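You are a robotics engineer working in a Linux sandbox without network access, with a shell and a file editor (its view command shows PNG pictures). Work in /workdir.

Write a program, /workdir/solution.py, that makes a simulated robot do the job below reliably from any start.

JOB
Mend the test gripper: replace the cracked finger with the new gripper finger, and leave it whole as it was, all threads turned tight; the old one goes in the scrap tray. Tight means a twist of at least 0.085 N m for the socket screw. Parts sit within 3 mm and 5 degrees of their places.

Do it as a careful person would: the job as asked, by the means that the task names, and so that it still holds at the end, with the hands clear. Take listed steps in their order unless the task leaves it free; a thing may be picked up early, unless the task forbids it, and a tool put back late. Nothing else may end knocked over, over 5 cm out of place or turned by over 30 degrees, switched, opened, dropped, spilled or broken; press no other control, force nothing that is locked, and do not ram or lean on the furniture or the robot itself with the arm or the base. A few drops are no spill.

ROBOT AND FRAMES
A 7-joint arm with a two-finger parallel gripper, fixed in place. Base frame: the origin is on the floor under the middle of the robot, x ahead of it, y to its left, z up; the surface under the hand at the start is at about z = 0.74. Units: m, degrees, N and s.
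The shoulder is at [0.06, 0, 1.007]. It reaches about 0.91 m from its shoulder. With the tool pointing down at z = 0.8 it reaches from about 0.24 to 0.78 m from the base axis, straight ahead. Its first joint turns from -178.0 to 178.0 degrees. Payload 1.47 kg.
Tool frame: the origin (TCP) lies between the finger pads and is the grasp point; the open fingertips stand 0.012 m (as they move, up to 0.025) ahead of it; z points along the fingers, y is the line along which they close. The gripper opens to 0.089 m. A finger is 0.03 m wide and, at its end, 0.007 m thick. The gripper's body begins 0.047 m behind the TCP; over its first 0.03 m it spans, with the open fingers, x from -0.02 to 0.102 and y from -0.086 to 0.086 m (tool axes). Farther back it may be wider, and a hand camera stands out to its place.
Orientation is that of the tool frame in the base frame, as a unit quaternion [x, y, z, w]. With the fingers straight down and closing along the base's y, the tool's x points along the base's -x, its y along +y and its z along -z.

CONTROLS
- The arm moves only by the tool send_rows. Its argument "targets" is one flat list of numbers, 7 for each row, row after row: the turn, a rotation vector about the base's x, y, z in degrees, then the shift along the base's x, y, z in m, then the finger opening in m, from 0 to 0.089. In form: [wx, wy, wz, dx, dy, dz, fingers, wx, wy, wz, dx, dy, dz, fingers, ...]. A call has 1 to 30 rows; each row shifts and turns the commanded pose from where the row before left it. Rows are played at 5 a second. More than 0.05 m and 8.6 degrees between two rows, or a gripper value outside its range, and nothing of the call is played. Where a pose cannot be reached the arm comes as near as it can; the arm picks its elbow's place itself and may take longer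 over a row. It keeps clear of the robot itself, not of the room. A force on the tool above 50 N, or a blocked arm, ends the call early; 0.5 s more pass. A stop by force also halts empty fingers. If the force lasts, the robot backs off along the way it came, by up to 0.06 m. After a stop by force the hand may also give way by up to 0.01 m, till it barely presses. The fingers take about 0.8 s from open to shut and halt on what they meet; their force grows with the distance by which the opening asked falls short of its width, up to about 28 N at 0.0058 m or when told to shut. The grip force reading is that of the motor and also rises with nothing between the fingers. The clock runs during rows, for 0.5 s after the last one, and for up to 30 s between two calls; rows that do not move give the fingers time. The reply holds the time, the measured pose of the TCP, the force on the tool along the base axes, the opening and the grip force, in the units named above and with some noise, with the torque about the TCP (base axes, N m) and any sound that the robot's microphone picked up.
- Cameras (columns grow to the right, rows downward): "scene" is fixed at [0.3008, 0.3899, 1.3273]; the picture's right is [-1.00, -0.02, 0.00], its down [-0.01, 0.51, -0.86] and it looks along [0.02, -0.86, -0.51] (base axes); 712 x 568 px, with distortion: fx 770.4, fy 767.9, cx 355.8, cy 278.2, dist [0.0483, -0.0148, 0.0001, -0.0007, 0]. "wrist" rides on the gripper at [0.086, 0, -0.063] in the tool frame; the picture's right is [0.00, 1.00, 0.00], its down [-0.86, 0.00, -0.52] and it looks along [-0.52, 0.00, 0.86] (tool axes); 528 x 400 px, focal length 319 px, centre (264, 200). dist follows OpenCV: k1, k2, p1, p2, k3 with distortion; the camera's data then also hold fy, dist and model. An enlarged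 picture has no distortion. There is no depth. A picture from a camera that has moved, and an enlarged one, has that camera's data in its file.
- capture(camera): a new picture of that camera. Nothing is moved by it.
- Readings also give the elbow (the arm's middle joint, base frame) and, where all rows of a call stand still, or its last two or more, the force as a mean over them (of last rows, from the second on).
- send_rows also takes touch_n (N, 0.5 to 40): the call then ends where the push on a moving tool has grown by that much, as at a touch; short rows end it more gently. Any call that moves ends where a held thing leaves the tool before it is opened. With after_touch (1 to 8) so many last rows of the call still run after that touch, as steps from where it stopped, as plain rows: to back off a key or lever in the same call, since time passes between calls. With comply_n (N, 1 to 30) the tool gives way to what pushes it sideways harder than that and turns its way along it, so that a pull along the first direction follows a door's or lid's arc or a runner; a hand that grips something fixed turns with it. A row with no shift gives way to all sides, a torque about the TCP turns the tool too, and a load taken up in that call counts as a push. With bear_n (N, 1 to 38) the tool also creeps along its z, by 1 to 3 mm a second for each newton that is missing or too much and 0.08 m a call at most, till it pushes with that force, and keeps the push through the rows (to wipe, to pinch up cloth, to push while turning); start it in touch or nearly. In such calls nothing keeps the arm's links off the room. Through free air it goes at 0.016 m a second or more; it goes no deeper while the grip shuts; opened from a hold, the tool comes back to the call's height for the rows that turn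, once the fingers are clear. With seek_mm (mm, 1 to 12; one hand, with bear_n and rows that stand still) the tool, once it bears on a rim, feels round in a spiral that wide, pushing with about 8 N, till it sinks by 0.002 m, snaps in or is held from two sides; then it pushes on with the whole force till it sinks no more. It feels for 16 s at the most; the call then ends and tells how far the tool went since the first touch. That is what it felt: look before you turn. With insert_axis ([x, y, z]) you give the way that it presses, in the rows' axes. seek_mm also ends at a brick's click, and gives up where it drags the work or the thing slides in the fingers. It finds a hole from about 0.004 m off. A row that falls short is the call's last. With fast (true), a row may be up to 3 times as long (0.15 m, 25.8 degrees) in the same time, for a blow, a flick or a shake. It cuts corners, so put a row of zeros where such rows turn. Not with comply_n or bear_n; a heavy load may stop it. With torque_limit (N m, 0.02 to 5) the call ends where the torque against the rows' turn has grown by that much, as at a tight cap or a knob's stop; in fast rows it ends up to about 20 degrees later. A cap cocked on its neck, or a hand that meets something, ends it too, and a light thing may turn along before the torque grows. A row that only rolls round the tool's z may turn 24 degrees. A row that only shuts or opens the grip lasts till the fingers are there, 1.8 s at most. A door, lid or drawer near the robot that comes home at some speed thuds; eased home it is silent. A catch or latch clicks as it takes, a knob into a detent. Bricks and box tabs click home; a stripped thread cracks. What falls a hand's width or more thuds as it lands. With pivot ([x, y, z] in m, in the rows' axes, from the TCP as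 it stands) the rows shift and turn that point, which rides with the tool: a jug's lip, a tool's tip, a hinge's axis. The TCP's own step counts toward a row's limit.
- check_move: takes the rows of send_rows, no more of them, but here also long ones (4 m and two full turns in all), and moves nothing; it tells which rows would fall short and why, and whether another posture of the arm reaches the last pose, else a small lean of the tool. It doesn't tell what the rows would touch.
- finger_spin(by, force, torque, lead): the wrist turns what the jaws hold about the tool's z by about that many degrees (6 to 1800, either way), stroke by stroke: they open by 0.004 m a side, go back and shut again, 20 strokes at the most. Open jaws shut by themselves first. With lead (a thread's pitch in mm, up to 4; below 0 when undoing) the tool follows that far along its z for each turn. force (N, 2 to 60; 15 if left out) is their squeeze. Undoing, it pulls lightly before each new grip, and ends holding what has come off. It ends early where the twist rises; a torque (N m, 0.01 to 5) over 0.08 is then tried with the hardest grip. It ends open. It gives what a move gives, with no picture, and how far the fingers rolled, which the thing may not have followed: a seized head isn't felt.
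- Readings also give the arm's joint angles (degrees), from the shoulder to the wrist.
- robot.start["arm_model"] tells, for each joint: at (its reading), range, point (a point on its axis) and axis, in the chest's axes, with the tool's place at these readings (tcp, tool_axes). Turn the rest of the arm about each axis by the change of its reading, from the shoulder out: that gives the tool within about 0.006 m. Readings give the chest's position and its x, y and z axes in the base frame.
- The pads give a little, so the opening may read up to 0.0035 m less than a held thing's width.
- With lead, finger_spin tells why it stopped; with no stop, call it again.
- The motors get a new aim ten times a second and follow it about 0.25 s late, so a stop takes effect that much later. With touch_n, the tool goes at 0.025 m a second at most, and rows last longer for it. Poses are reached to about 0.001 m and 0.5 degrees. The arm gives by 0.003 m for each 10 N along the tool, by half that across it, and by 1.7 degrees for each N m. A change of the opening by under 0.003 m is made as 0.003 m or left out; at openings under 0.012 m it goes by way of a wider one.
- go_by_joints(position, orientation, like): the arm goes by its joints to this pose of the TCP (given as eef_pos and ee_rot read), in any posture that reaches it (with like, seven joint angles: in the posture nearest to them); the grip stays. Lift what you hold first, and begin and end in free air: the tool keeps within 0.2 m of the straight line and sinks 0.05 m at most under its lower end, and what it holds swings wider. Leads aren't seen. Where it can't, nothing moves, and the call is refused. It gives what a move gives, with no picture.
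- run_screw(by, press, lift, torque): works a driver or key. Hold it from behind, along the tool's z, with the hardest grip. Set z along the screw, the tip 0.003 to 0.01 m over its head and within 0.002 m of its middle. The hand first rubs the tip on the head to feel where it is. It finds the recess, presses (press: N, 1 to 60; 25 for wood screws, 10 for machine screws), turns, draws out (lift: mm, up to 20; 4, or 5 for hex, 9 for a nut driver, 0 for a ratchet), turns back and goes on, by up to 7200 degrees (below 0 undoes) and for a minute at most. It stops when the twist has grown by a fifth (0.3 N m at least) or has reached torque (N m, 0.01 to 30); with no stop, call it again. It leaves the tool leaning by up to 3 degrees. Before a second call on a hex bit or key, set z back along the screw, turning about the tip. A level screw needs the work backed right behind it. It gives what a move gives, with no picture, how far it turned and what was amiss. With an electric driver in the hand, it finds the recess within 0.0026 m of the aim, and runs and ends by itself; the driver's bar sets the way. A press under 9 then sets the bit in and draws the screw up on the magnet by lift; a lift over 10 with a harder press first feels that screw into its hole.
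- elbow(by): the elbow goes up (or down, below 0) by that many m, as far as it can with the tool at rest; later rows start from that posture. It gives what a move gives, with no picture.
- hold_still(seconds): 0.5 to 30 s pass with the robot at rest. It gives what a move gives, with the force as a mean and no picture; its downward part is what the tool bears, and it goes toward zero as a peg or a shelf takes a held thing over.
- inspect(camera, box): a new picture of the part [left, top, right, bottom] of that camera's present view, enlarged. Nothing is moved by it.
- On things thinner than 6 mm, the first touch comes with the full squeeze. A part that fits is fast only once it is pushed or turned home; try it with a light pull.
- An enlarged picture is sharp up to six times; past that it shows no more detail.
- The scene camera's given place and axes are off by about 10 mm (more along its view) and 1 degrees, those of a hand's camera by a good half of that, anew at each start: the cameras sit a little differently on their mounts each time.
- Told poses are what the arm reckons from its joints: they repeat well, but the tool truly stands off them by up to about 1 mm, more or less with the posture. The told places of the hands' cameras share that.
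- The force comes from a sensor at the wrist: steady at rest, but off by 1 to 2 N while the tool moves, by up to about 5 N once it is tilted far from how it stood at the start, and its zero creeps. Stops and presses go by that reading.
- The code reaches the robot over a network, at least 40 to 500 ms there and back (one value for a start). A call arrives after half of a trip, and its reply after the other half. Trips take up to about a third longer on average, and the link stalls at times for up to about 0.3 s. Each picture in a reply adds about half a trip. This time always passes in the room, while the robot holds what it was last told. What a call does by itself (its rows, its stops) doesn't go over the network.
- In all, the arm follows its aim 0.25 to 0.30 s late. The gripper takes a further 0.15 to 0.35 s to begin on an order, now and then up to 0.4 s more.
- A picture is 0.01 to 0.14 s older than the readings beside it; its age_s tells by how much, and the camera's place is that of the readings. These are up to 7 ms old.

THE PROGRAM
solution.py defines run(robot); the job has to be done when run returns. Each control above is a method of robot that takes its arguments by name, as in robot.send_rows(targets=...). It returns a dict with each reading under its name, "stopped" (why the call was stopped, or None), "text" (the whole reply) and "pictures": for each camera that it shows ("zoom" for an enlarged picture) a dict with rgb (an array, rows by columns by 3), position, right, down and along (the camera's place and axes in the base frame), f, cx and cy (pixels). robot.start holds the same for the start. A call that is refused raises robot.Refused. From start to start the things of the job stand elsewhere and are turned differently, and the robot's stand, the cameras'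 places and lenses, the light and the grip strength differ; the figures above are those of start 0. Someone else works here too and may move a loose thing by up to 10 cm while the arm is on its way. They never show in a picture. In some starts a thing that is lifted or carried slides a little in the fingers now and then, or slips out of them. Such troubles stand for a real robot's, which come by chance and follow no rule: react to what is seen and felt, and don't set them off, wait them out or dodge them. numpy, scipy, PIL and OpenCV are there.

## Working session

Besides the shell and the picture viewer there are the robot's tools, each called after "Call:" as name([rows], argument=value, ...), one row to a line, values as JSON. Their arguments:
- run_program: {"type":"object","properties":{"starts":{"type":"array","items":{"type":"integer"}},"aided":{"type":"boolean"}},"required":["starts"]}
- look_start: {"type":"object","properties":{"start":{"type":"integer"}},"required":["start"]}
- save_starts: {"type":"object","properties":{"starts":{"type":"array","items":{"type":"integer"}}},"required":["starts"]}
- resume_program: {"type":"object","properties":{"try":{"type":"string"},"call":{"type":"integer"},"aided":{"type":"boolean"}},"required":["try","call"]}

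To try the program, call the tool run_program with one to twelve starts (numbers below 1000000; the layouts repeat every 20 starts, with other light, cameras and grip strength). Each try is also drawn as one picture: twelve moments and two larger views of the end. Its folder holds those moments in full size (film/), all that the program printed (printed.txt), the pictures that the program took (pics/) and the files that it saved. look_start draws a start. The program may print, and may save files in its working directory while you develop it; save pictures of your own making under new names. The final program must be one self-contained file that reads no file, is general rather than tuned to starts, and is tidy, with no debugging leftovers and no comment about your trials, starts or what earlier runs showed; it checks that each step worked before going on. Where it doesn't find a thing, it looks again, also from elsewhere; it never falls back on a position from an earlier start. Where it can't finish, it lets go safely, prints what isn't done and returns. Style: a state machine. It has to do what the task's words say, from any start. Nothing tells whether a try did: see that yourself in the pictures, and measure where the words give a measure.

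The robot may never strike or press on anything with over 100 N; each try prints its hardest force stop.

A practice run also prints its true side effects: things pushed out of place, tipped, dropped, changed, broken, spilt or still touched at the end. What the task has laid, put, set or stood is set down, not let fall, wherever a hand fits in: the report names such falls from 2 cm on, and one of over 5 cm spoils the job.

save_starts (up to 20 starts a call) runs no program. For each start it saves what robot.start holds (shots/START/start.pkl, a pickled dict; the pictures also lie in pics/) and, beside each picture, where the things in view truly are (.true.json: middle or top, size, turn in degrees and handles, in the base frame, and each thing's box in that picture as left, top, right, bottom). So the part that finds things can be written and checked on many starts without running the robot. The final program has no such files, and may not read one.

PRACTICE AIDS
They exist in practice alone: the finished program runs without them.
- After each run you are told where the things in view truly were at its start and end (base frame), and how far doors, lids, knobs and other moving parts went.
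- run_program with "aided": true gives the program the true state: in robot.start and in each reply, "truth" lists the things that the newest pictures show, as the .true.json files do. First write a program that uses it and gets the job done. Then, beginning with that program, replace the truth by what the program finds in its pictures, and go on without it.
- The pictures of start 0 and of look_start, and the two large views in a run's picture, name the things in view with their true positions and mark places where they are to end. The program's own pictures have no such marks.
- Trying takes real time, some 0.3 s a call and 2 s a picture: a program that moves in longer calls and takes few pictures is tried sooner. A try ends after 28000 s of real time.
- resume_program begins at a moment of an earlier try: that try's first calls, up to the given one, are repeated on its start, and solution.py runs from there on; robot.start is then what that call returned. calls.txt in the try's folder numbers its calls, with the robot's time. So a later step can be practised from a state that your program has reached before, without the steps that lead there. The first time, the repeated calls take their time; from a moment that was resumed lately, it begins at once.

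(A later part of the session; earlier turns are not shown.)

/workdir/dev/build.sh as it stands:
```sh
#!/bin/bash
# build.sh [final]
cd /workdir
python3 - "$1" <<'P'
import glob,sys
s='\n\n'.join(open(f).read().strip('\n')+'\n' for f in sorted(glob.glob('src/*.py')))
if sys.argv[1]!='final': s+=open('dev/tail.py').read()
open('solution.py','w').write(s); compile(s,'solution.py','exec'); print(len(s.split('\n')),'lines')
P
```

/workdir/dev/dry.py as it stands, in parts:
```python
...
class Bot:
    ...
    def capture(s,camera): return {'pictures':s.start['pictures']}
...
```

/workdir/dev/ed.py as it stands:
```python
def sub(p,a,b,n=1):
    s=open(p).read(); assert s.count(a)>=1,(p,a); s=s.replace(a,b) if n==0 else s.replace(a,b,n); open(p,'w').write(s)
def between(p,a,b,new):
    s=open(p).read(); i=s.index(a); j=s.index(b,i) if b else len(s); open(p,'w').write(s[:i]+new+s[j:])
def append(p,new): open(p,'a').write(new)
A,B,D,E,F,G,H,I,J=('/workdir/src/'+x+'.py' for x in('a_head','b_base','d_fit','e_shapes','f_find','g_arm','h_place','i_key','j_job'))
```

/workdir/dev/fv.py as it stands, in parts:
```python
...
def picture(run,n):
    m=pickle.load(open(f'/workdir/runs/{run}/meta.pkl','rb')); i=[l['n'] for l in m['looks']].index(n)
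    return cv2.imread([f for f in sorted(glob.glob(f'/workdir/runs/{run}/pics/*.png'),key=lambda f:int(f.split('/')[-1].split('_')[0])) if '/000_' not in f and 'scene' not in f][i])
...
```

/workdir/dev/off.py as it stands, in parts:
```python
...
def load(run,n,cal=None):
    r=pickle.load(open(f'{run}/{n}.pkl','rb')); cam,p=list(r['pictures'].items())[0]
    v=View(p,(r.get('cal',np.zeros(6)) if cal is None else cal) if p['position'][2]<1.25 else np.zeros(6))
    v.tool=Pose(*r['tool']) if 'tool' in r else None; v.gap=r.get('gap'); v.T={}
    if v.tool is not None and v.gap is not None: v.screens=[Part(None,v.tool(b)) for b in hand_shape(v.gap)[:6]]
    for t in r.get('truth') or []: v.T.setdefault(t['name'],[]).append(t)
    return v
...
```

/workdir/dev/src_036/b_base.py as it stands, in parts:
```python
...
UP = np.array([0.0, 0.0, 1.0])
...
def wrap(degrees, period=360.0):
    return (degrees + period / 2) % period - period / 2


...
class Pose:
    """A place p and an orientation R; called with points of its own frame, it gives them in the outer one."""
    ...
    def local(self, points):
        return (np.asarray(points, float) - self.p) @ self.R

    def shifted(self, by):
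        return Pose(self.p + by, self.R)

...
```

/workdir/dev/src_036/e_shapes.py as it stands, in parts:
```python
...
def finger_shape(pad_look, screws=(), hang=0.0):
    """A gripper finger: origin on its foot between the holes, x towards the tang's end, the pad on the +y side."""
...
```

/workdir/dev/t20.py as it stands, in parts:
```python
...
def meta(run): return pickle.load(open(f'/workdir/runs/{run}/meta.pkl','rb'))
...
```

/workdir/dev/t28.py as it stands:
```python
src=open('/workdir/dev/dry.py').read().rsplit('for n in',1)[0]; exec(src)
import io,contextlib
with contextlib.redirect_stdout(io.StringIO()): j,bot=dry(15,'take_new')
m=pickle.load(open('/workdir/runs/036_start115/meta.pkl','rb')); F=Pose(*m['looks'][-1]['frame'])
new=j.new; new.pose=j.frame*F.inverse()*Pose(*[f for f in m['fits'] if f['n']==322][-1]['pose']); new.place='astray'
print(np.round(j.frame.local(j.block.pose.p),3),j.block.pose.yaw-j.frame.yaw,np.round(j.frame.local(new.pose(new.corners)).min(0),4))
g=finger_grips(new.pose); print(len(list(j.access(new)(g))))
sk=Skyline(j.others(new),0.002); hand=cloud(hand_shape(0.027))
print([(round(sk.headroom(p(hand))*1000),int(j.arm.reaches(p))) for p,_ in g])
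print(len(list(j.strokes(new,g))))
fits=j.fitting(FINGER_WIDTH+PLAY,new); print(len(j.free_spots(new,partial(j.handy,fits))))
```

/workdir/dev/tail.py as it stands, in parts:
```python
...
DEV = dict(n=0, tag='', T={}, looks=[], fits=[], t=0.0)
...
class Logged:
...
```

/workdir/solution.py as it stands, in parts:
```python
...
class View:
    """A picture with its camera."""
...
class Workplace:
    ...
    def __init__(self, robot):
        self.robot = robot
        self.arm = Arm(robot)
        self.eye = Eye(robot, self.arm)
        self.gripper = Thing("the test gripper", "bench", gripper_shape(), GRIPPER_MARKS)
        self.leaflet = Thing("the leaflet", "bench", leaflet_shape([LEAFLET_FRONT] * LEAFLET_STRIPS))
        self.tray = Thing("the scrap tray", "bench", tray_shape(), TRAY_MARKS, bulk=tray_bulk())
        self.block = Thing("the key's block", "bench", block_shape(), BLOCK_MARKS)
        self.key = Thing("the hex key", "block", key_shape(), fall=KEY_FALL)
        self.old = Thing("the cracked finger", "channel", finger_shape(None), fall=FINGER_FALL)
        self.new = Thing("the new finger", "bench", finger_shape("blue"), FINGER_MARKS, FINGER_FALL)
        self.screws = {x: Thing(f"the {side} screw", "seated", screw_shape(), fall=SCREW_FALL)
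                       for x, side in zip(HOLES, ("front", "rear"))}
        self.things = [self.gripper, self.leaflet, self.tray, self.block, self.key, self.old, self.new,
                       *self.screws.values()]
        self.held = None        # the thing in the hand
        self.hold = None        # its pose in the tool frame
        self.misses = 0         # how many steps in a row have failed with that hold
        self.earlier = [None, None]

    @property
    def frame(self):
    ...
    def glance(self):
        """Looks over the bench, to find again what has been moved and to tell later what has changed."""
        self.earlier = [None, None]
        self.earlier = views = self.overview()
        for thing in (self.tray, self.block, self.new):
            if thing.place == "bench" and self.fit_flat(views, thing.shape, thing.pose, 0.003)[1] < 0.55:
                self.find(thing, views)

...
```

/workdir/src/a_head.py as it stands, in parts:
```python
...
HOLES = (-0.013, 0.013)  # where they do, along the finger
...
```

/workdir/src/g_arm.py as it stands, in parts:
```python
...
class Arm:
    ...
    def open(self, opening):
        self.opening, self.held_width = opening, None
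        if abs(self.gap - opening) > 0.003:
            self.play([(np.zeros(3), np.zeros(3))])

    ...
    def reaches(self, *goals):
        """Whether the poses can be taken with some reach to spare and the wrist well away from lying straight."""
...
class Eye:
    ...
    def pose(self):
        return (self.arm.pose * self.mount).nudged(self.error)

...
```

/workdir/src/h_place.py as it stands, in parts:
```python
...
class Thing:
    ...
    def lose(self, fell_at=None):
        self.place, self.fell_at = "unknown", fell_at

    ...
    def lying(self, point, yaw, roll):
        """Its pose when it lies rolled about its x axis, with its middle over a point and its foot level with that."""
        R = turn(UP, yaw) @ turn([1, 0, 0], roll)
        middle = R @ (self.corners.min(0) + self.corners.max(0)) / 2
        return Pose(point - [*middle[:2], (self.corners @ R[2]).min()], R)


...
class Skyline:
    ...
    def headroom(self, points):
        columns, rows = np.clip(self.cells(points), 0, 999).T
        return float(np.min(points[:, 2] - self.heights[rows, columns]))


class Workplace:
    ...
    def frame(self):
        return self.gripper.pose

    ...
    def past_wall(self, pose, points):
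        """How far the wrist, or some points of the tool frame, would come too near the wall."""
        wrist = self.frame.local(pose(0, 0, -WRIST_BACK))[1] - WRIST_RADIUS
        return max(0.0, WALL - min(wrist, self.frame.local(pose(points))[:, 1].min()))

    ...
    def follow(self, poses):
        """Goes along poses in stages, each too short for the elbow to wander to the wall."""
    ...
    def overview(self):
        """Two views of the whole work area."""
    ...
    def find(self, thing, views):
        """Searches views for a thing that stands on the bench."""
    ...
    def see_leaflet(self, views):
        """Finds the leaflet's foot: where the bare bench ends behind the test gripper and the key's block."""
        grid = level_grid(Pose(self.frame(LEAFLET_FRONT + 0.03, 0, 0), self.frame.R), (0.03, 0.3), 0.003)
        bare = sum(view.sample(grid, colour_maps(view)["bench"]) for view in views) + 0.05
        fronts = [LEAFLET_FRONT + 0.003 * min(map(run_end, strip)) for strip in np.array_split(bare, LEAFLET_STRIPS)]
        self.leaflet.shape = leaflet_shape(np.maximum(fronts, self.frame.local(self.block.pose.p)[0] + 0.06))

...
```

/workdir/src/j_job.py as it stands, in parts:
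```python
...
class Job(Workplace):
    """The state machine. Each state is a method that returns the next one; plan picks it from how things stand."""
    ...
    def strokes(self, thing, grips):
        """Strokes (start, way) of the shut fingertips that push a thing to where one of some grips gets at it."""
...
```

```bash
cd /workdir; export OMP_NUM_THREADS=1; cat dev/mkex.py; ls dev/*.py | tr '\n' ' '; cat >> dev/t28.py <<'E'
for s,w in j.strokes(new,g): print(np.round(j.frame.local(s.p),3),round(wrap(s.yaw-j.frame.yaw)),np.round(w@j.frame.R,3))
print(np.round(j.frame.local(new.pose.p),3),np.round(j.frame.R.T@new.pose.R,2))
p=g[14][0]; print(j.past_wall(p,hand),sk.headroom(p.shifted(0.04*UP)(hand)),j.arm.reaches(p.shifted(0.04*UP)))
E
python3 dev/t28.py; grep -n "!!" runs/036_start115/notes.txt | head; tail -32 runs/036_start115/notes.txt | cut -c1-170
```

```text
# mkex.py RUN body.py : solution.py = src + dev tail + state of RUN + experiment body
exec(open('/workdir/dev/off.py').read())
import os
run=sys.argv[1]; m=pickle.load(open(f'/workdir/runs/{run}/meta.pkl','rb')); l=m['looks'][-1]
st=pickle.load(open('/workdir/shots/0/start.pkl','rb'))
os.system('/workdir/dev/build.sh')
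s=open('/workdir/solution.py').read()
s+=f"\nFRAME=Pose({l['frame'][0].tolist()},{l['frame'][1].tolist()}); CAL=np.array({l['cal'].tolist()})\n"+f"MODEL={json.loads(json.dumps(st['arm_model'],default=lambda x:np.asarray(x).tolist()))}\n"+open(sys.argv[2]).read()
open('/workdir/solution.py','w').write(s)
dev/base.py dev/drops.py dev/dry.py dev/ed.py dev/ex1.py dev/ex10.py dev/ex2.py dev/ex3.py dev/ex4.py dev/ex5.py dev/ex6.py dev/ex7.py dev/ex8.py dev/ex9.py dev/ex_drag.py dev/ex_fit.py dev/exl.py dev/exlib.py dev/exs.py dev/fin.py dev/fitlog.py dev/fl.py dev/fore.py dev/fv.py dev/head.py dev/heads.py dev/heldkey.py dev/lay.py dev/lean.py dev/lg.py dev/lt.py dev/mkex.py dev/mont.py dev/off.py dev/pk.py dev/plate.py dev/qs.py dev/rec.py dev/seatfit.py dev/slides.py dev/sol_017.py dev/sol_018.py dev/sol_019.py dev/sol_020.py dev/sol_021.py dev/sol_022.py dev/sol_023.py dev/sp.py dev/sp2.py dev/spot.py dev/t1.py dev/t10.py dev/t11.py dev/t12.py dev/t13.py dev/t14.py dev/t15.py dev/t16.py dev/t17.py dev/t2.py dev/t20.py dev/t21.py dev/t22.py dev/t23.py dev/t24.py dev/t25.py dev/t26.py dev/t27.py dev/t28.py dev/t29.py dev/t3.py dev/t30.py dev/t4.py dev/t5.py dev/t6.py dev/t7.py dev/t8.py dev/t9.py dev/tail.py dev/tip.py dev/tq.py dev/tr.py dev/turns.py dev/vis.py [-0.048 -0.171  0.   ] -93.00000000000001 [-0.1431 -0.2261 -0.0027]
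0
[(-52, 1), (-52, 1), (-52, 1), (-52, 1), (-52, 1), (-52, 1), (-50, 1), (-49, 1), (-47, 1), (-53, 1), (-53, 1), (-46, 1), (-46, 1), (-43, 1), (6, 1), (-50, 1), (-52, 1), (-15, 1)]
18
69
[-0.131 -0.236  0.027] -180 [0.    0.054 0.   ]
[-0.122 -0.236  0.027] -165 [-0.014  0.053  0.   ]
[-0.113 -0.231  0.027] -150 [-0.027  0.047  0.   ]
[-0.108 -0.223  0.027] -135 [-0.036  0.036  0.   ]
[-0.122 -0.236  0.027] -165 [-0.022  0.082  0.   ]
[-0.113 -0.231  0.027] -150 [-0.042  0.073  0.   ]
[-0.131 -0.236  0.032] -180 [0.    0.054 0.   ]
[-0.122 -0.236  0.032] -165 [-0.014  0.053  0.   ]
[-0.113 -0.231  0.032] -150 [-0.027  0.047  0.   ]
[-0.108 -0.223  0.032] -135 [-0.036  0.036  0.   ]
[-0.122 -0.236  0.032] -165 [-0.022  0.082  0.   ]
[-0.113 -0.231  0.032] -150 [-0.042  0.073  0.   ]
[-0.131 -0.236  0.041] -180 [0.    0.054 0.   ]
[-0.122 -0.236  0.041] -165 [-0.014  0.053  0.   ]
[-0.113 -0.231  0.041] -150 [-0.027  0.047  0.   ]
[-0.108 -0.223  0.041] -135 [-0.036  0.036  0.   ]
[-0.122 -0.236  0.041] -165 [-0.022  0.082  0.   ]
[-0.113 -0.231  0.041] -150 [-0.042  0.073  0.   ]
[-0.098 -0.128  0.011] [[ 0.46  0.18  0.87]
 [ 0.89 -0.08 -0.45]
 [-0.01  0.98 -0.19]]
0.051974726464621646 0.04579046881025117 True
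107:[292 t530] !! Dropped it slipped out of the fingers q0.91 s0.99
110:[303 t550] !! Trouble the new finger is not where it seemed to be q0.56 s0.85
113:[313 t600] !! Trouble the new finger is not where it seemed to be q0.51 s0.64
125:[330 t696] !! Trouble the hand could not get at the new finger q0.76 s0.65
127:[330 t696] !! Trouble the hand could not get at the new finger q0.76 s0.65
129:[330 t696] !! Trouble the hand could not get at the new finger q0.76 s0.65
131:[330 t696] !! Trouble the hand could not get at the new finger q0.76 s0.65
133:[330 t696] !! Trouble the hand could not get at the new finger q0.76 s0.65
135:[330 t696] !! Trouble the hand could not get at the new finger q0.76 s0.65
137:[330 t696] !! Trouble the hand could not get at the new finger q0.76 s0.65
[313 t600] !! Trouble the new finger is not where it seemed to be q0.51 s0.64
[313 t600] CHECK_THING
[317 t638]    spot the new finger [-96.3, -156.8, 38.0] y63 n24
[322 t649]    locate the new finger mid [-108.4, -164.6, 11.8] up [-0.01, 0.98, -0.19] y62.6 q0.82
[322 t649]    new_place astray
[322 t649] CHECK_THING
[326 t686]    locate the front screw mid [-94.2, -145.0, 8.6] up [0.08, 0.97, -0.22] y59.1 q0.84
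[326 t686]    screw_place new finger
[326 t686] CHECK_THING
[330 t696]    locate the rear screw mid [-84.0, -121.0, 9.4] up [0.08, 0.97, -0.22] y59.8 q0.76
[330 t696]    screw_place new finger
[330 t696] FETCH_NEW
[330 t696] !! Trouble the hand could not get at the new finger q0.76 s0.65
[330 t696] FETCH_NEW
[330 t696] !! Trouble the hand could not get at the new finger q0.76 s0.65
[330 t696] FETCH_NEW
[330 t696] !! Trouble the hand could not get at the new finger q0.76 s0.65
[330 t696] FETCH_NEW
[330 t696] !! Trouble the hand could not get at the new finger q0.76 s0.65
[330 t696] FETCH_NEW
[330 t696] !! Trouble the hand could not get at the new finger q0.76 s0.65
[330 t696] FETCH_NEW
[330 t696] !! Trouble the hand could not get at the new finger q0.76 s0.65
[330 t696] FETCH_NEW
[330 t696] !! Trouble the hand could not get at the new finger q0.76 s0.65
[330 t696] FETCH_NEW
[330 t696] !! Trouble the hand could not get at the new finger q0.76 s0.65
[330 t696] FETCH_NEW
[330 t696] !! Trouble the hand could not get at the new finger q0.76 s0.65
[330 t696] FETCH_NEW
[330 t696] !! Trouble the hand could not get at the new finger q0.76 s0.65
[330 t696] CLEAR_HAND
```

```bash
cd /workdir; cat dev/ex_drag.py; grep -n "find \|confirm" runs/036_start115/notes.txt | cut -c1-150; tail -5 runs/036_start115/calls.txt; ls runs/036_start115; cat dev/fv.py
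```

```text
def run(robot):
    global JOB
    R = Logged(robot)
    R.start = dict(R.start); R.start.setdefault('arm_model', MODEL); R.start.update(robot.hold_still(seconds=0.5)); R.start['pictures'] = robot.capture(camera='wrist')['pictures']
    j = JOB = Job(R); j.eye.error = CAL; j.gripper.pose = j.leaflet.pose = FRAME; j.old.pose = j.seat
    try:
        views = j.overview(); j.earlier = [None, None]
        for thing in (j.tray, j.block, j.new): j.find(thing, views)
        j.see_leaflet(views)
        s = j.screws[HOLES[0]]; r = j.screws[HOLES[1]]; r.place = 'free'; r.pose = j.screw_seat(HOLES[1]).shifted(FREE * UP)
        def true():
            return [(mm(FRAME.local(t['centre'])), t['tilt'], round(wrap(t['yaw'] - FRAME.yaw))) for t in DEV['T']['socket screw']]
        print(true())
        def truth_pose():
            j.spread(OPEN); j.overview()
            t = min(DEV['T']['socket screw'], key=lambda t: t['centre'][2]); c = np.array(t['centre'])
            vs = [j.view_from(side, c, 0.06) for side in j.arm.sides()]
            turns = [turn(UP, yaw) @ turn([1, 0, 0], 82) for yaw in range(0, 360, 20)]
            parts = [Part(part.look or "steel", part.corners) for part in s.shape]
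            s.pose, q = fit_freely(vs, parts, [Pose(c - R @ [0, 0, 0.0105], R) for R in turns], 3, lambda p: True); s.place = 'astray'
            return f"{mm(FRAME.local(c))} head {np.round(heading(s.pose.R[:, 2]) - FRAME.yaw)} q{q:.2f}"
        for goal in [None, (-0.05, -0.0525, 0, 88), (-0.1125, 0.0, 0, 2), (-0.06, -0.0525, 0, -90), (-0.05, -0.058, 0, 180), (-0.06, -0.03, 0.006, 90)]:
            for _ in range(3 * bool(goal)):
                try:
                    grips = list(j.access(s)(moving_screw_grips(s.pose))); j.take(s, *grips[0]); j.lift(0.015)
                    j.lay(s.lying(FRAME(*goal[:3]), FRAME.yaw + goal[3], 82 * np.sign(s.pose.R[2, 1]))); break
                except Trouble as e: print(e); j.held = j.arm.held_width = None; j.arm.open(0.02); truth_pose()
            s.fumbles = 0
            print('at', truth_pose())
            for k in range(3):
                try: n = DEV['n']; j.push_out(s, moving_screw_grips(s.pose))
                except Trouble as e: print(e); break
                try: s.fell_at[0]; assert DEV['n'] > n
                except Exception as e: print(e); break
                print('  to', mm(FRAME.local(s.fell_at)), '->', truth_pose())
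                if any(j.access(s)(moving_screw_grips(s.pose))): break
    except Exception: print(traceback.format_exc()[-500:])
    finally: pickle.dump({k: DEV[k] for k in ('looks', 'fits')}, open('meta.pkl', 'wb'))
8:[25 t42]    find the scrap tray [-21.4, 207.1, 0.0] y-0.2 q[np.float64(0.87), np.float64(0.94)]
10:[25 t42]    find the key's block [-48.5, -168.5, 0.0] y-93.5 q[np.float64(0.94), np.float64(0.91)]
12:[25 t42]    find the new finger [-131.1, -161.3, 0.0] y-41.2 q[np.float64(0.91), np.float64(0.98)]
14:[32 t59]    confirm the new finger [-128.9, -165.1, 0.0] y-41.1 q1.00
27:[66 t130]    confirm the key's block [-46.0, -172.0, 0.0] y-93.6 q0.88
67:[183 t338]    confirm the key's block [-46.5, -171.8, 0.0] y-93.7 q0.99
77:[213 t393]    confirm the new finger [-167.1, -164.3, 0.0] y90.1 q0.93
80:[218 t398]    confirm the new finger [-167.1, -164.3, 0.0] y90.1 q0.87
88:[245 t449]    confirm the new finger [-167.3, -164.4, 0.0] y90.2 q0.94
91:[250 t454]    confirm the new finger [-167.3, -164.4, 0.0] y90.2 q0.92
98:[270 t491]    confirm the scrap tray [-18.5, 204.3, 0.0] y-1.6 q0.85
104:[285 t518]    confirm the new finger [-167.2, -164.4, 0.0] y90.2 q0.91
328 691.0 s inspect
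329 695.6 s send_rows
330 695.7 s inspect
331 717.4 s send_rows
332 720.9 s send_rows
calls.txt
film
film.png
log.jsonl
meta.pkl
notes.txt
pics
printed.txt
solution.py
# fv.py RUN cols width n1 n2 ... : draws the last fit made with the picture of call n (n+ = best fit)
exec(open('/workdir/dev/off.py').read())
def picture(run,n):
    m=pickle.load(open(f'/workdir/runs/{run}/meta.pkl','rb')); i=[l['n'] for l in m['looks']].index(n)
    return cv2.imread([f for f in sorted(glob.glob(f'/workdir/runs/{run}/pics/*.png'),key=lambda f:int(f.split('/')[-1].split('_')[0])) if '/000_' not in f and 'scene' not in f][i])
def view(run,n):
    m=pickle.load(open(f'/workdir/runs/{run}/meta.pkl','rb')); l=[l for l in m['looks'] if l['n']==n][0]
    v=View(dict(l['cam'],rgb=picture(run,n)[:,:,::-1]),l['cal']); v.tool=Pose(*l['tool']); v.meta=l; v.T={}
    v.screens=[Part(None,v.tool(b)) for b in hand_shape(l['gap'])[:6]]
    for t in l['truth'] or []: v.T.setdefault(t['name'],[]).append(t)
    return v
if __name__=='__main__':
    ims=[]; run=sys.argv[1]
    for a in sys.argv[4:]:
        if ':' in a: run,a=a.split(':')
        m=pickle.load(open(f'/workdir/runs/{run}/meta.pkl','rb'))
        n=int(a); im=cv2.resize(picture(run,n),None,fx=2,fy=2,interpolation=cv2.INTER_CUBIC)
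        fs=[(f['share'],px) for f in m['fits'] for k,px in f['px'] if k==n]
        for f in fs[-3:]:
            for q in np.float32(f[1]): cv2.circle(im,tuple(int(round((c+0.5)*2-0.5)) for c in q),2,(0,255,255),-1)
        cv2.putText(im,f"{run[4:]} {n} {fs[-1][0]:.2f}" if fs else f'{run[4:]} {n}',(8,36),0,1.2,(255,0,255),2); ims.append(im)
    mont('/workdir/dev/m.png',ims,int(sys.argv[2]),int(sys.argv[3]))
```

```bash
cd /workdir; export OMP_NUM_THREADS=1; cat > dev/ex_115.py <<'E'
def run(robot):
    global JOB
    R = Logged(robot)
    R.start = dict(R.start); R.start.setdefault('arm_model', MODEL); R.start.update(robot.hold_still(seconds=0.5)); R.start['pictures'] = robot.capture(camera='wrist')['pictures']
    j = JOB = Job(R); j.eye.error = CAL; j.gripper.pose = j.leaflet.pose = FRAME
    try:
        views = j.overview()
        for thing in (j.tray, j.block): j.find(thing, views)
        j.see_leaflet(views)
        j.old.pose = j.old.lying(j.tray.pose(0, 0, 0.003), FRAME.yaw, 0); j.old.place = 'tray'
        for s in j.screws.values(): s.place = 'new finger'
        j.new.shape = finger_shape('blue', HOLES); j.new.pose = NEW; j.new.lose()
        j.find_gripper = j.plan
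        j.run()
    except Exception: print(traceback.format_exc()[-500:])
    finally: pickle.dump({k: DEV[k] for k in ('looks', 'fits')}, open('meta.pkl', 'wb'))
E
python3 - <<'E'
import pickle
m=pickle.load(open('/workdir/runs/036_start115/meta.pkl','rb')); p,R=[f for f in m['fits'] if f['n']==322][-1]['pose']
open('/workdir/dev/ex_115.py','a').write(f"NEW=Pose({p.tolist()},{R.tolist()})\n")
E
python3 dev/dry.py 2>&1 | cut -c1-200; python3 dev/mkex.py 036_start115 dev/ex_115.py
```

```text
0 t805 <0,12> <-0,12> finish [] 0 []
1 t793 <10,-7> <10,-7> finish [] 0 []
2 t833 turn_new <[-0.14 -0.15],-90> <0,31> <-0,31> finish [] 0 []
3 t796 <0,11> <0,11> finish [] 0 []
4 t792 <15,0> <15,0> finish [] 0 []
5 t868 turn_new <[-0.13 -0.2 ],-120> <0,4> <0,4> finish [] 0 []
6 t884 turn_new <[-0.12 -0.17],-180> <0,10> <-0,10> finish [] 0 []
7 t785 <0,18> <-0,18> finish [] 0 []
8 t792 <0,-10> <-0,-10> finish [] 0 []
9 t798 <10,0> <10,0> finish [] 0 []
10 t797 <0,0> <0,-0> finish [] 0 []
11 t795 <0,10> <-0,10> finish [] 0 []
12 t846 turn_new <[-0.14  0.  ],-90> <-0,0> <0,0> finish [] 0 []
13 t786 <0,5> <-0,5> finish [] 0 []
14 t785 <0,22> <0,22> finish [] 0 []
15 t837 turn_new <[-0.16 -0.2 ],-120> <0,-3> <-0,-3> finish [] 0 []
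16 t795 <0,-4> <0,-4> finish [] 0 []
17 t798 <0,-1> <0,-1> finish [] 0 []
18 t832 turn_new <[-0.07 -0.2 ],-120> <-0,12> <-0,12> finish [] 0 []
19 t810 <10,0> <10,0> finish [] 0 []
2220 lines
```

Call:
resume_program(try="036_start115", call=330)

```text
start 115: the program ran to its end; ended at 848 s after 45 calls; force stops 0; side effects: none; picture: runs/037_start115/film.png
truly, at the start (base frame, m): gripper finger middle [0.548, 0.119, 0.75], turned -86.0 degrees; socket screw middle [0.568, 0.336, 0.773], turned -45.0 degrees; socket screw middle [0.549, 0.317, 0.773], turned -45.0 degrees; cracked finger middle [0.531, 0.302, 0.778], turned -45.0 degrees; scrap top [0.4, 0.456, 0.744], turned -45.0 degrees; hex key middle [0.664, 0.152, 0.797], turned -48.0 degrees; tool block middle [0.648, 0.173, 0.756], turned -48.0 degrees
truly, at the end (base frame, m): gripper finger middle [0.574, 0.171, 0.753], turned 99.0 degrees; socket screw middle [0.593, 0.206, 0.75], turned 140.0 degrees; socket screw middle [0.59, 0.184, 0.744], turned -84.0 degrees; cracked finger middle [0.401, 0.458, 0.754], turned -46.0 degrees; scrap top [0.4, 0.456, 0.744], turned -45.0 degrees; hex key middle [0.665, 0.154, 0.797], turned 131.0 degrees; tool block middle [0.647, 0.172, 0.756], turned -49.0 degrees
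fetch_new: the hand could not get at the new finger
check_thing: the new finger is not where it seemed to be
^^^^^^^^^^^^^^^^^^^^^^^^^^^^^^^^^^^^^^^^^^^^^^^^^^^^^^^^^^^^^^^
  File "solution.py", line 590, in find_pattern
    layer = sum(view.sample(grid + z * UP, blur(m[colour], 0.3 * step * view.f / (view.pose.p[2] - BENCH)))
                for view, m in zip(views, maps))
  File "solution.py", line 590, in <genexpr>
    layer = sum(view.sample(grid + z * UP, blur(m[colour], 0.3 * step * view.f / (view.pose.p[2] - BENCH)))
                                                ~^^^^^^^^
KeyError: 'changed'
```

```bash
cd /workdir; export OMP_NUM_THREADS=1; cut -c1-170 runs/037_start115/notes.txt; cat src/f_find.py; grep -n "def colour_maps" -A28 src/*.py | cut -d- -f3- | head -50
```

```text
[4 t705]   search red 0.73
[4 t705]    find the scrap tray [-18.9, 204.4, 0.0] y-0.3 q[np.float64(0.91)]
[4 t705]   search cream 0.85
[4 t705]    find the key's block [-47.6, -170.9, 0.0] y-94.3 q[np.float64(0.91), np.float64(0.93)]
[4 t705] CHECK_THING
[9 t714]    locate the new finger mid [-105.8, -165.8, 11.2] up [-0.01, 0.98, -0.2] y62.7 q0.80
[9 t714]    new_place astray
[9 t714] CHECK_THING
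[14 t752]    locate the front screw mid [-93.8, -144.7, 8.8] up [-0.68, 0.7, -0.2] y66.2 q0.81
[14 t752]    screw_place new finger
[14 t752] CHECK_THING
[18 t763]    locate the rear screw mid [-83.8, -121.1, 8.0] up [-0.29, 0.96, -0.04] y61.1 q0.82
[18 t763]    screw_place new finger
[18 t763] FETCH_NEW
[29 t789] !! Trouble the hand could not get at the new finger q0.82 s0.85
[29 t789] CHECK_THING
[35 t802]    spot the new finger [-98.4, -116.1, 9.0] y67 n1
[39 t810] !! Trouble the new finger is not where it seemed to be q0.44 s0.82
[39 t810] CHECK_THING
[43 t848] !! KeyError 'changed' q0.44 s0.82

# ---------------------------------------------------------------- searching pictures for things

def difference(view, earlier):
    """How much each pixel differs from all near it in an earlier view, leaving out changes of the light."""
    rows, columns = np.indices(view.rgb.shape[:2])
    now = np.log(blur(view.rgb, 0.8) + 12)
    then = np.log(blur(earlier.sample(view.on_level(np.dstack([columns, rows]), BENCH + 0.01)), 0.8) + 12)
    now -= cv2.medianBlur(np.uint8(np.clip((now - then) * 100 + 128, 0, 255)), 51).astype(np.float32) / 100 - 1.28
    near = np.ones((3, 3), np.uint8)
    return np.maximum(now - cv2.dilate(then, near), cv2.erode(then, near) - now).max(-1)


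def colour_maps(view):
    """For each kind of colour, a picture from -1 (not that colour) to 1; 0 where the hand is in the way."""
    r, g, b = np.moveaxis(np.log(blur(view.rgb, 0.8) + 12), -1, 0)
    greenness = g - (r + b) / 2
    bench = (greenness > 0.08) & (greenness < 0.2) & (g >= np.median(g) - 0.3)
    if bench.sum() < 500:
        bench = greenness >= np.percentile(greenness, 95)
    warm, cool, light = (m - np.median(m[bench]) for m in (r - g, b - g, g))
    maps = {"bench": np.minimum((0.065 - np.abs(warm)) / 0.025, (0.2 - np.abs(cool)) / 0.05),
            "red": (warm - 0.5) / 0.1,
            "blue": (b - r - 0.35) / 0.15,
            "dark": (-light - 0.3) / 0.15,
            "cream": np.minimum.reduce([(warm - 0.08) / 0.03, (0.35 - warm) / 0.05, (light + 0.3) / 0.15])}
    if view.earlier:
        bare = np.maximum(np.minimum(maps["bench"], (light + 0.6) / 0.1), maps["red"])
        maps["changed"] = np.minimum((difference(view, view.earlier) - 0.1) / 0.06, 0.5 - 1.5 * bare)
    seen = np.ones(g.shape, np.uint8)
    for part in view.screens:
        corners = part.corners[view.pose.local(part.corners)[:, 2] > 0.01]
        if len(corners) > 2:
            cv2.fillConvexPoly(seen, cv2.convexHull(np.int32(view.project(corners))), 0)
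    seen = cv2.erode(seen, np.ones((9, 9), np.uint8))
    return {name: np.float32(np.clip(m, -1, 1) * seen) for name, m in maps.items()}


def find_pattern(views, marks, around, half, step, yaws, allowed=None):
    """Searches level places within `half` of a point for a pattern; gives its frame on the bench and a score up to 1.

    Each mark is (colour, weight, x range, y range, height over the bench). allowed(points) may rule places out.
    """
    size = int(max(np.hypot(x, y) for _, _, xs, ys, _ in marks for x in xs for y in ys) / step) + 2
    grid = level_grid(Pose([around[0], around[1], BENCH], np.eye(3)), [half + size * step] * 2, step)
    maps, layers = [colour_maps(view) for view in views], {}
    for colour, z in {(mark[0], mark[4]) for mark in marks}:
        layer = sum(view.sample(grid + z * UP, blur(m[colour], 0.3 * step * view.f / (view.pose.p[2] - BENCH)))
                    for view, m in zip(views, maps))
        layers[colour, z] = np.clip(layer, -1, 1)
    places = grid[size:-size, size:-size]
    barred = ~allowed(places) if allowed else np.zeros(places.shape[:2], bool)
    best = (-1.0, Pose.flat(places[0, 0], 0))
    for yaw in yaws:
        kernels = {key: np.zeros((2 * size + 1,) * 2, np.float32) for key in layers}
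        for colour, weight, xs, ys, z in marks:
            corners = (box(xs, ys, [0])[[0, 1, 3, 2]] @ turn(UP, yaw).T)[:, :2] / step + size
            area = cv2.fillConvexPoly(np.zeros_like(kernels[colour, z]), np.int32(corners * 16), 1.0, shift=4)
            kernels[colour, z] += weight * area / area.sum()
        score = sum(cv2.matchTemplate(layers[key], kernels[key], cv2.TM_CCORR) for key in layers)
        score = np.where(barred, -1, blur(score, 1.0) / sum(abs(mark[1]) for mark in marks))
        if score.max() > best[0]:
            best = (float(score.max()), Pose.flat(places.reshape(-1, 3)[score.argmax()], yaw))
    return best[1], best[0]


def search(views, marks, around, half, step, period=360, allowed=None):
    """find_pattern over all headings, and then more finely near the best."""
    rough, _ = find_pattern(views, marks, around, half, step, np.arange(0, period, 10), allowed)
    return find_pattern(views, marks, rough.p, 2 * step, step / 3, rough.yaw + np.arange(-8, 9, 2), allowed)
src/f_find.py:14:def colour_maps(view):
    """For each kind of colour, a picture from -1 (not that colour) to 1; 0 where the hand is in the way."""
    r, g, b = np.moveaxis(np.log(blur(view.rgb, 0.8) + 12), -1, 0)
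    greenness = g - (r + b) / 2
    bench = (greenness > 0.08) & (greenness < 0.2) & (g >= np.median(g) - 0.3)
    if bench.sum() < 500:
        bench = greenness >= np.percentile(greenness, 95)
    warm, cool, light = (m - np.median(m[bench]) for m in (r - g, b - g, g))
    maps = {"bench": np.minimum((0.065 - np.abs(warm)) / 0.025, (0.2 - np.abs(cool)) / 0.05),
            "red": (warm - 0.5) / 0.1,
            "blue": (b - r - 0.35) / 0.15,
            "dark": (-light - 0.3) / 0.15,
            "cream": np.minimum.reduce([(warm - 0.08) / 0.03, (0.35 - warm) / 0.05, (light + 0.3) / 0.15])}
    if view.earlier:
        bare = np.maximum(np.minimum(maps["bench"], (light + 0.6) / 0.1), maps["red"])
        maps["changed"] = np.minimum((difference(view, view.earlier) - 0.1) / 0.06, 0.5 - 1.5 * bare)
    seen = np.ones(g.shape, np.uint8)
    for part in view.screens:
        corners = part.corners[view.pose.local(part.corners)[:, 2] > 0.01]
        if len(corners) > 2:
            cv2.fillConvexPoly(seen, cv2.convexHull(np.int32(view.project(corners))), 0)
    seen = cv2.erode(seen, np.ones((9, 9), np.uint8))
    return {name: np.float32(np.clip(m, -1, 1) * seen) for name, m in maps.items()}


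def find_pattern(views, marks, around, half, step, yaws, allowed=None):
    """Searches level places within `half` of a point for a pattern; gives its frame on the bench and a score up to 1.

    Each mark is (colour, weight, x range, y range, height over the bench). allowed(points) may rule places out.
```

View /workdir/runs/037_start115/film.png

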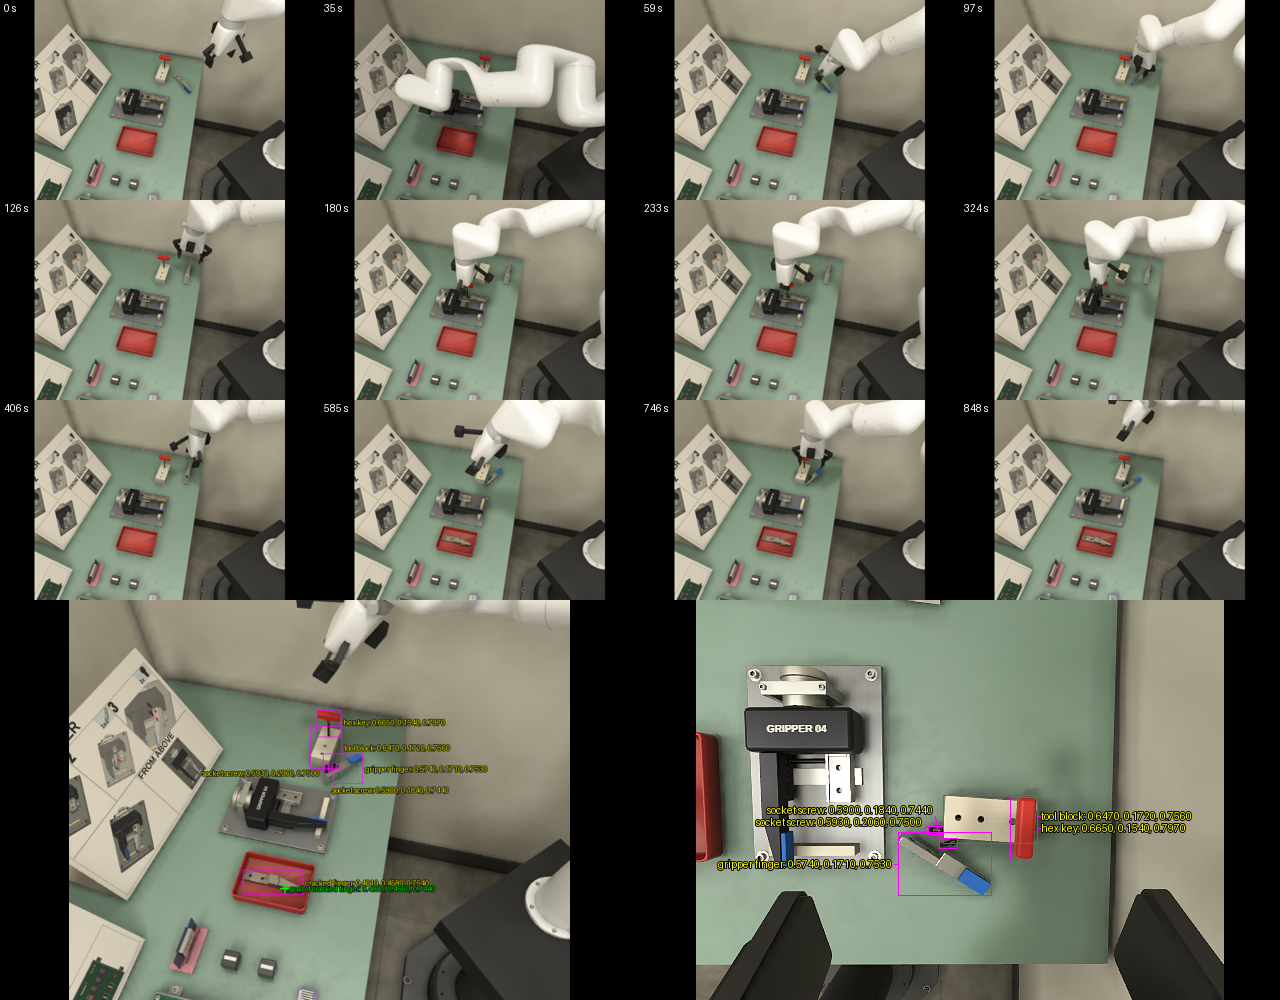

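```bash
cd /workdir; export OMP_NUM_THREADS=1; python3 - <<'E'
exec(open('/workdir/dev/ed.py').read())
sub(H,'''        self.earlier = [None, None]
        self.earlier = views = self.overview()
''','''        self.earlier = views = self.overview()
''')
E
cat > dev/emb.py <<'E'
# emb.py RUN TAG : python source that sets EARLIER to the first two views of the last state TAG of a run
src=open('/workdir/dev/fv.py').read().split("if __name__")[0]; exec(src)
import base64
run,tag=sys.argv[1:3]; m=pickle.load(open(f'/workdir/runs/{run}/meta.pkl','rb')); ls=[l for l in m['looks'] if l['tag']==tag][:2]
print('import base64\nEARLIER=[]')
for l in ls:
    b=base64.b64encode(cv2.imencode('.png',picture(run,l['n']))[1]).decode(); cam={k:np.asarray(v).tolist() for k,v in l['cam'].items()}
    print(f"EARLIER.append(View(dict({cam},rgb=cv2.imdecode(np.frombuffer(base64.b64decode('{b}'),np.uint8),1)[:,:,::-1]),CAL))")
E
sed -i 's/        views = j.overview()/        j.earlier = EARLIER; views = j.overview()/' dev/ex_115.py; (cat dev/ex_115.py; python3 dev/emb.py 036_start115 take_new) > /tmp/ex.py; python3 dev/mkex.py 036_start115 /tmp/ex.py; ls -la solution.py
```

```text
2219 lines
-rw-r--r-- 1 agent agent 875260 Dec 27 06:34 solution.py
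```

Call:
resume_program(try="036_start115", call=330)

```text
start 115: the program ran to its end; ended at 1601 s after 275 calls; force stops 0; side effects: none; picture: runs/038_start115/film.png
truly, at the start (base frame, m): gripper finger middle [0.548, 0.119, 0.75], turned -86.0 degrees; socket screw middle [0.568, 0.336, 0.773], turned -45.0 degrees; socket screw middle [0.549, 0.317, 0.773], turned -45.0 degrees; cracked finger middle [0.531, 0.302, 0.778], turned -45.0 degrees; scrap top [0.4, 0.456, 0.744], turned -45.0 degrees; hex key middle [0.664, 0.152, 0.797], turned -48.0 degrees; tool block middle [0.648, 0.173, 0.756], turned -48.0 degrees
truly, at the end (base frame, m): gripper finger middle [0.504, 0.199, 0.75], turned -130.0 degrees; socket screw middle [0.521, 0.18, 0.75], turned -117.0 degrees; socket screw middle [0.593, 0.182, 0.744], turned -100.0 degrees; cracked finger middle [0.401, 0.458, 0.754], turned -46.0 degrees; scrap top [0.4, 0.456, 0.744], turned -45.0 degrees; hex key middle [0.665, 0.154, 0.797], turned 131.0 degrees; tool block middle [0.647, 0.172, 0.756], turned -49.0 degrees; scrap tray middle [0.4, 0.456, 0.754], turned -45.0 degrees
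fetch_new: the hand could not get at the new finger
check_thing: the new finger is not where it seemed to be
check_thing: the front screw is not where it seemed to be
check_thing: the front screw is not where it seemed to be
check_thing: the front screw is not where it seemed to be
check_thing: the rear screw is not where it seemed to be
check_thing: the rear screw is not where it seemed to be
check_thing: the rear screw is not where it seemed to be
check_thing: the rear screw is not where it seemed to be
check_thing: the rear screw is not where it seemed to be
check_thing: the rear screw is not where it seemed to be
check_thing: the rear screw is not where it seemed to be
fetch_new: the hand could not get at the new finger
fetch_new: it slipped out of the fingers
check_thing: the new finger is not where it seemed to be
fetch_new: the hand could not get at the new finger
fetch_stray: the hand could not get at the rear screw
fetch_stray: the hand could not get at the rear screw
fetch_stray: the hand could not get at the rear screw
fetch_stray: the hand could not get at the rear screw
fetch_stray: the hand could not get at the rear screw
fetch_stray: the hand could not get at the rear screw
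fetch_stray: the hand could not get at the rear screw
fetch_stray: the hand could not get at the rear screw
fetch_stray: the hand could not get at the rear screw
fetch_stray: the hand could not get at the rear screw
not done: the new finger is not fitted
not done: the front screw is not tight in the new finger
not done: the rear screw is not tight in the new finger
```

```bash
cd /workdir; export OMP_NUM_THREADS=1; cut -c1-150 runs/038_start115/notes.txt | grep -v "CHECK_THING\|FETCH_STRAY" | uniq | head -90
```

```text
[4 t705]   search red 0.74
[4 t705]    find the scrap tray [-19.1, 203.8, 0.0] y-0.3 q[np.float64(0.9)]
[4 t705]   search cream 0.85
[4 t705]    find the key's block [-47.6, -170.9, 0.0] y-94.3 q[np.float64(0.9), np.float64(0.93)]
[9 t715]    locate the new finger mid [-105.7, -165.9, 11.5] up [-0.04, 0.98, -0.2] y63.3 q0.86
[9 t715]    new_place astray
[14 t741]    locate the front screw mid [-94.0, -144.8, 9.7] up [-0.04, 0.95, -0.32] y57.9 q0.86
[14 t741]    screw_place new finger
[18 t750]    locate the rear screw mid [-84.1, -121.0, 7.7] up [-0.07, 1.0, -0.06] y61.3 q0.83
[18 t750]    screw_place new finger
[18 t750] FETCH_NEW
[25 t771] !! Trouble the hand could not get at the new finger q0.83 s0.85
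[31 t784]    spot the new finger [-97.3, -114.6, 9.0] y71 n1
[35 t793] !! Trouble the new finger is not where it seemed to be q0.50 s0.82
[39 t830]    spot the new finger [-102.9, -125.3, 6.0] y59 n10
[44 t842]    locate the new finger mid [-100.0, -116.5, 11.7] up [0.24, 0.94, -0.22] y57.7 q0.74
[44 t842]    new_place astray
[48 t878] !! Trouble the front screw is not where it seemed to be q0.43 s0.61
[52 t889]    spot the front screw [-114.2, -161.3, 54.0] y-45 n18
[56 t899] !! Trouble the front screw is not where it seemed to be q0.26 s0.89
[60 t918]    spot the front screw [-127.7, -163.0, 22.0] y11 n72
[65 t929] !! Trouble the front screw is not where it seemed to be q0.53 s0.74
[69 t950]    spot the front screw [-63.8, -110.3, 6.0] y-1 n72
[75 t962]    locate the front screw mid [-64.9, -108.9, 9.6] up [-0.0, 0.0, -1.0] y18.7 q0.95
[75 t962]    screw_place astray
[79 t972] !! Trouble the rear screw is not where it seemed to be q0.36 s0.65
[83 t982]    spot the rear screw [-113.7, -161.2, 54.0] y-45 n18
[87 t992] !! Trouble the rear screw is not where it seemed to be q0.30 s0.89
[91 t1012]    spot the rear screw [-75.6, -65.9, 22.0] y-49 n72
[96 t1024] !! Trouble the rear screw is not where it seemed to be q0.51 s0.70
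[100 t1045]    spot the rear screw [-80.9, -77.0, 22.0] y23 n72
[105 t1056] !! Trouble the rear screw is not where it seemed to be q0.44 s0.68
[109 t1077]    spot the rear screw [-114.3, -148.8, 46.0] y23 n36
[115 t1089] !! Trouble the rear screw is not where it seemed to be q0.34 s0.66
[119 t1111]    spot the rear screw [-107.1, -138.2, 54.0] y23 n18
[125 t1123] !! Trouble the rear screw is not where it seemed to be q0.36 s0.66
[129 t1141]    spot the rear screw [-88.1, -87.6, 14.0] y23 n72
[135 t1154] !! Trouble the rear screw is not where it seemed to be q0.48 s0.67
[139 t1172]    spot the rear screw [-80.0, -124.2, 6.0] y-15 n72
[144 t1184]    locate the rear screw mid [-72.3, -137.1, 2.9] up [0.23, 0.89, -0.39] y-161.1 q0.71
[144 t1184]    screw_place astray
[144 t1184] FETCH_NEW
[151 t1216] !! Trouble the hand could not get at the new finger q0.71 s0.65
[156 t1225]    spot the new finger [-96.3, -102.4, 38.0] y87 n22
[160 t1235]    locate the new finger mid [-101.3, -114.7, 10.4] up [0.21, 0.98, 0.0] y82.3 q0.86
[160 t1235]    new_place astray
[160 t1235] FETCH_NEW
[169 t1277]    take the new finger hold [-27.0, 10.0, 12.4] [0.0, -57.3] pitch 15 
[170 t1278] !! Dropped it slipped out of the fingers q0.86 s0.68
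[175 t1288]    spot the new finger [-99.4, -109.4, 9.0] y93 n1
[180 t1297] !! Trouble the new finger is not where it seemed to be q0.51 s0.75
[184 t1335]    spot the new finger [-101.9, -121.7, 6.0] y77 n12
[190 t1347]    locate the new finger mid [-101.1, -113.1, 11.6] up [0.25, 0.93, -0.28] y76.2 q0.75
[190 t1347]    new_place astray
[190 t1347] FETCH_NEW
[197 t1390] !! Trouble the hand could not get at the new finger q0.75 s0.71
[202 t1399]    spot the new finger [-111.5, -112.1, 6.0] y127 n12
[207 t1411]    locate the new finger mid [-105.3, -113.1, 12.5] up [0.24, 0.97, 0.01] y113.8 q0.91
[207 t1411]    new_place astray
[207 t1411] FETCH_NEW
[215 t1450]    take the new finger hold [40.2, -10.0, 12.1] [-0.0, 57.3] pitch 0 
[221 t1466]    lay [-134.9, -87.2, 6.8] y-90
[227 t1477]    locate the new finger mid [-129.0, -51.7, 8.0] up [0.01, 0.0, 1.0] y-86.3 q0.94
[227 t1477]    new_place bench
[236 t1503]    take the front screw hold [-10.5, 0.0, 14.8] [-0.2, -0.0] pitch 0 
[241 t1513]    lay [-170.0, 92.0, 16.9] y0
[246 t1523]    locate the front screw mid [-172.6, 91.1, 4.0] up [0.08, -0.99, 0.07] y-2.5 q0.73
[246 t1523]    screw_place astray
[252 t1538]    take the front screw hold [-4.8, -0.0, 39.0] [-20.8, 0.0] pitch 65 
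[253 t1540] INSERT_SCREW
[255 t1543]    confirm the new finger [-129.0, -89.0, 0.0] y-86.3 q0.98
[256 t1543]    fit_held [-6.9, 0.4, 39.0] was [-4.8, -0.0, 39.0] lean [-20.8, -0.0] q0.97 
[263 t1554]    probe -11.1
[264 t1554]    confirm the new finger [-129.0, -89.0, 0.0] y-86.3 q0.96
[271 t1567]    locate the front screw mid [-130.1, -76.7, 10.4] up [-0.0, -0.0, 1.0] y-56.3 q0.95
[271 t1567]    screw_place new finger
[271 t1567] !! Trouble the hand could not get at the rear screw q0.95 s0.45
[271 t1567] CLEAR_HAND
```

View /workdir/runs/038_start115/film.png

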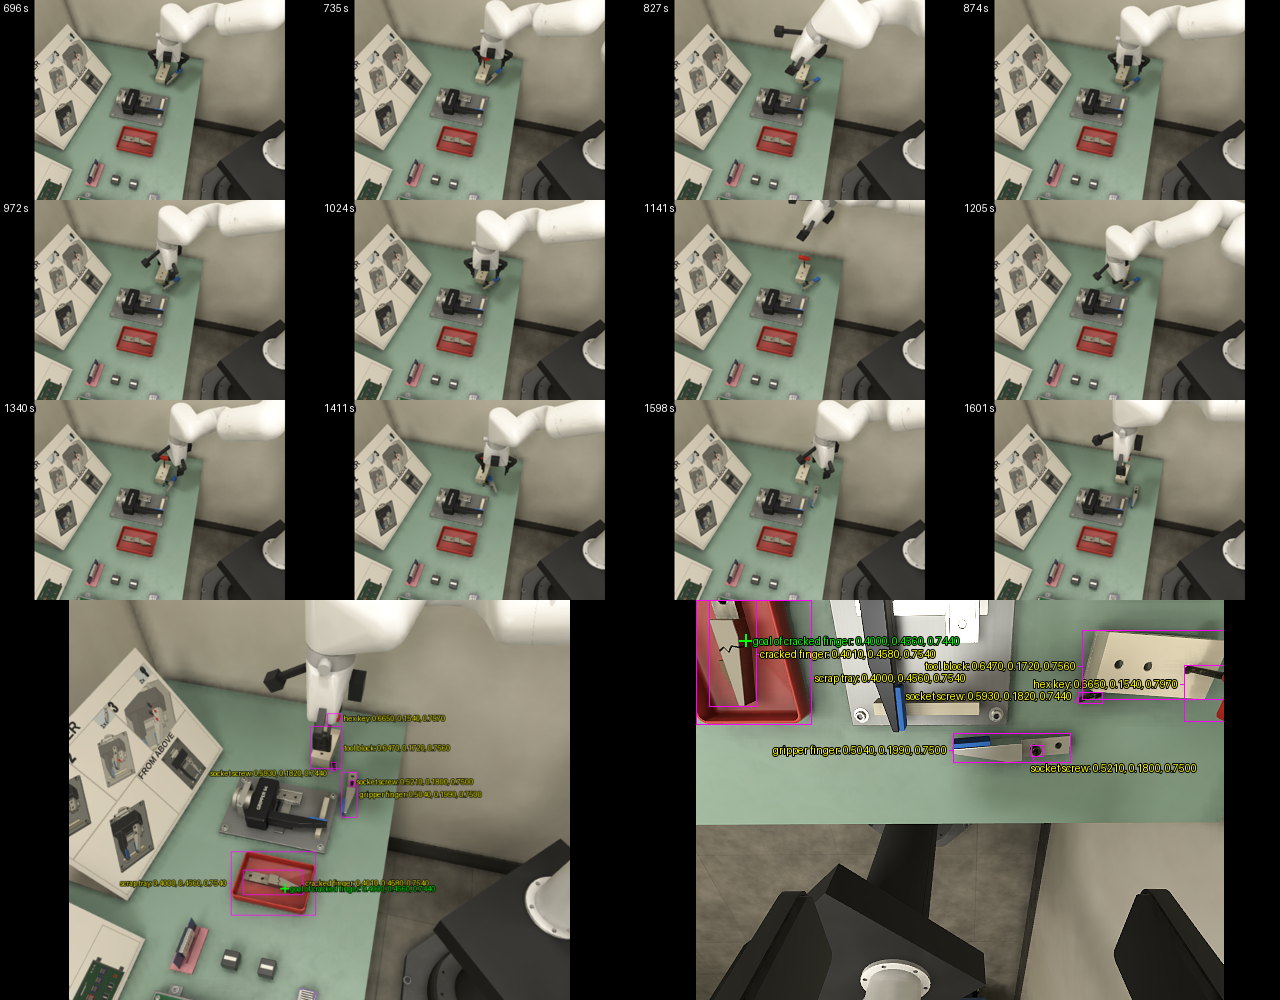

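```bash
cd /workdir; export OMP_NUM_THREADS=1
dev/build.sh; awk 'length>120' src/*.py
```

```text
2219 lines
```

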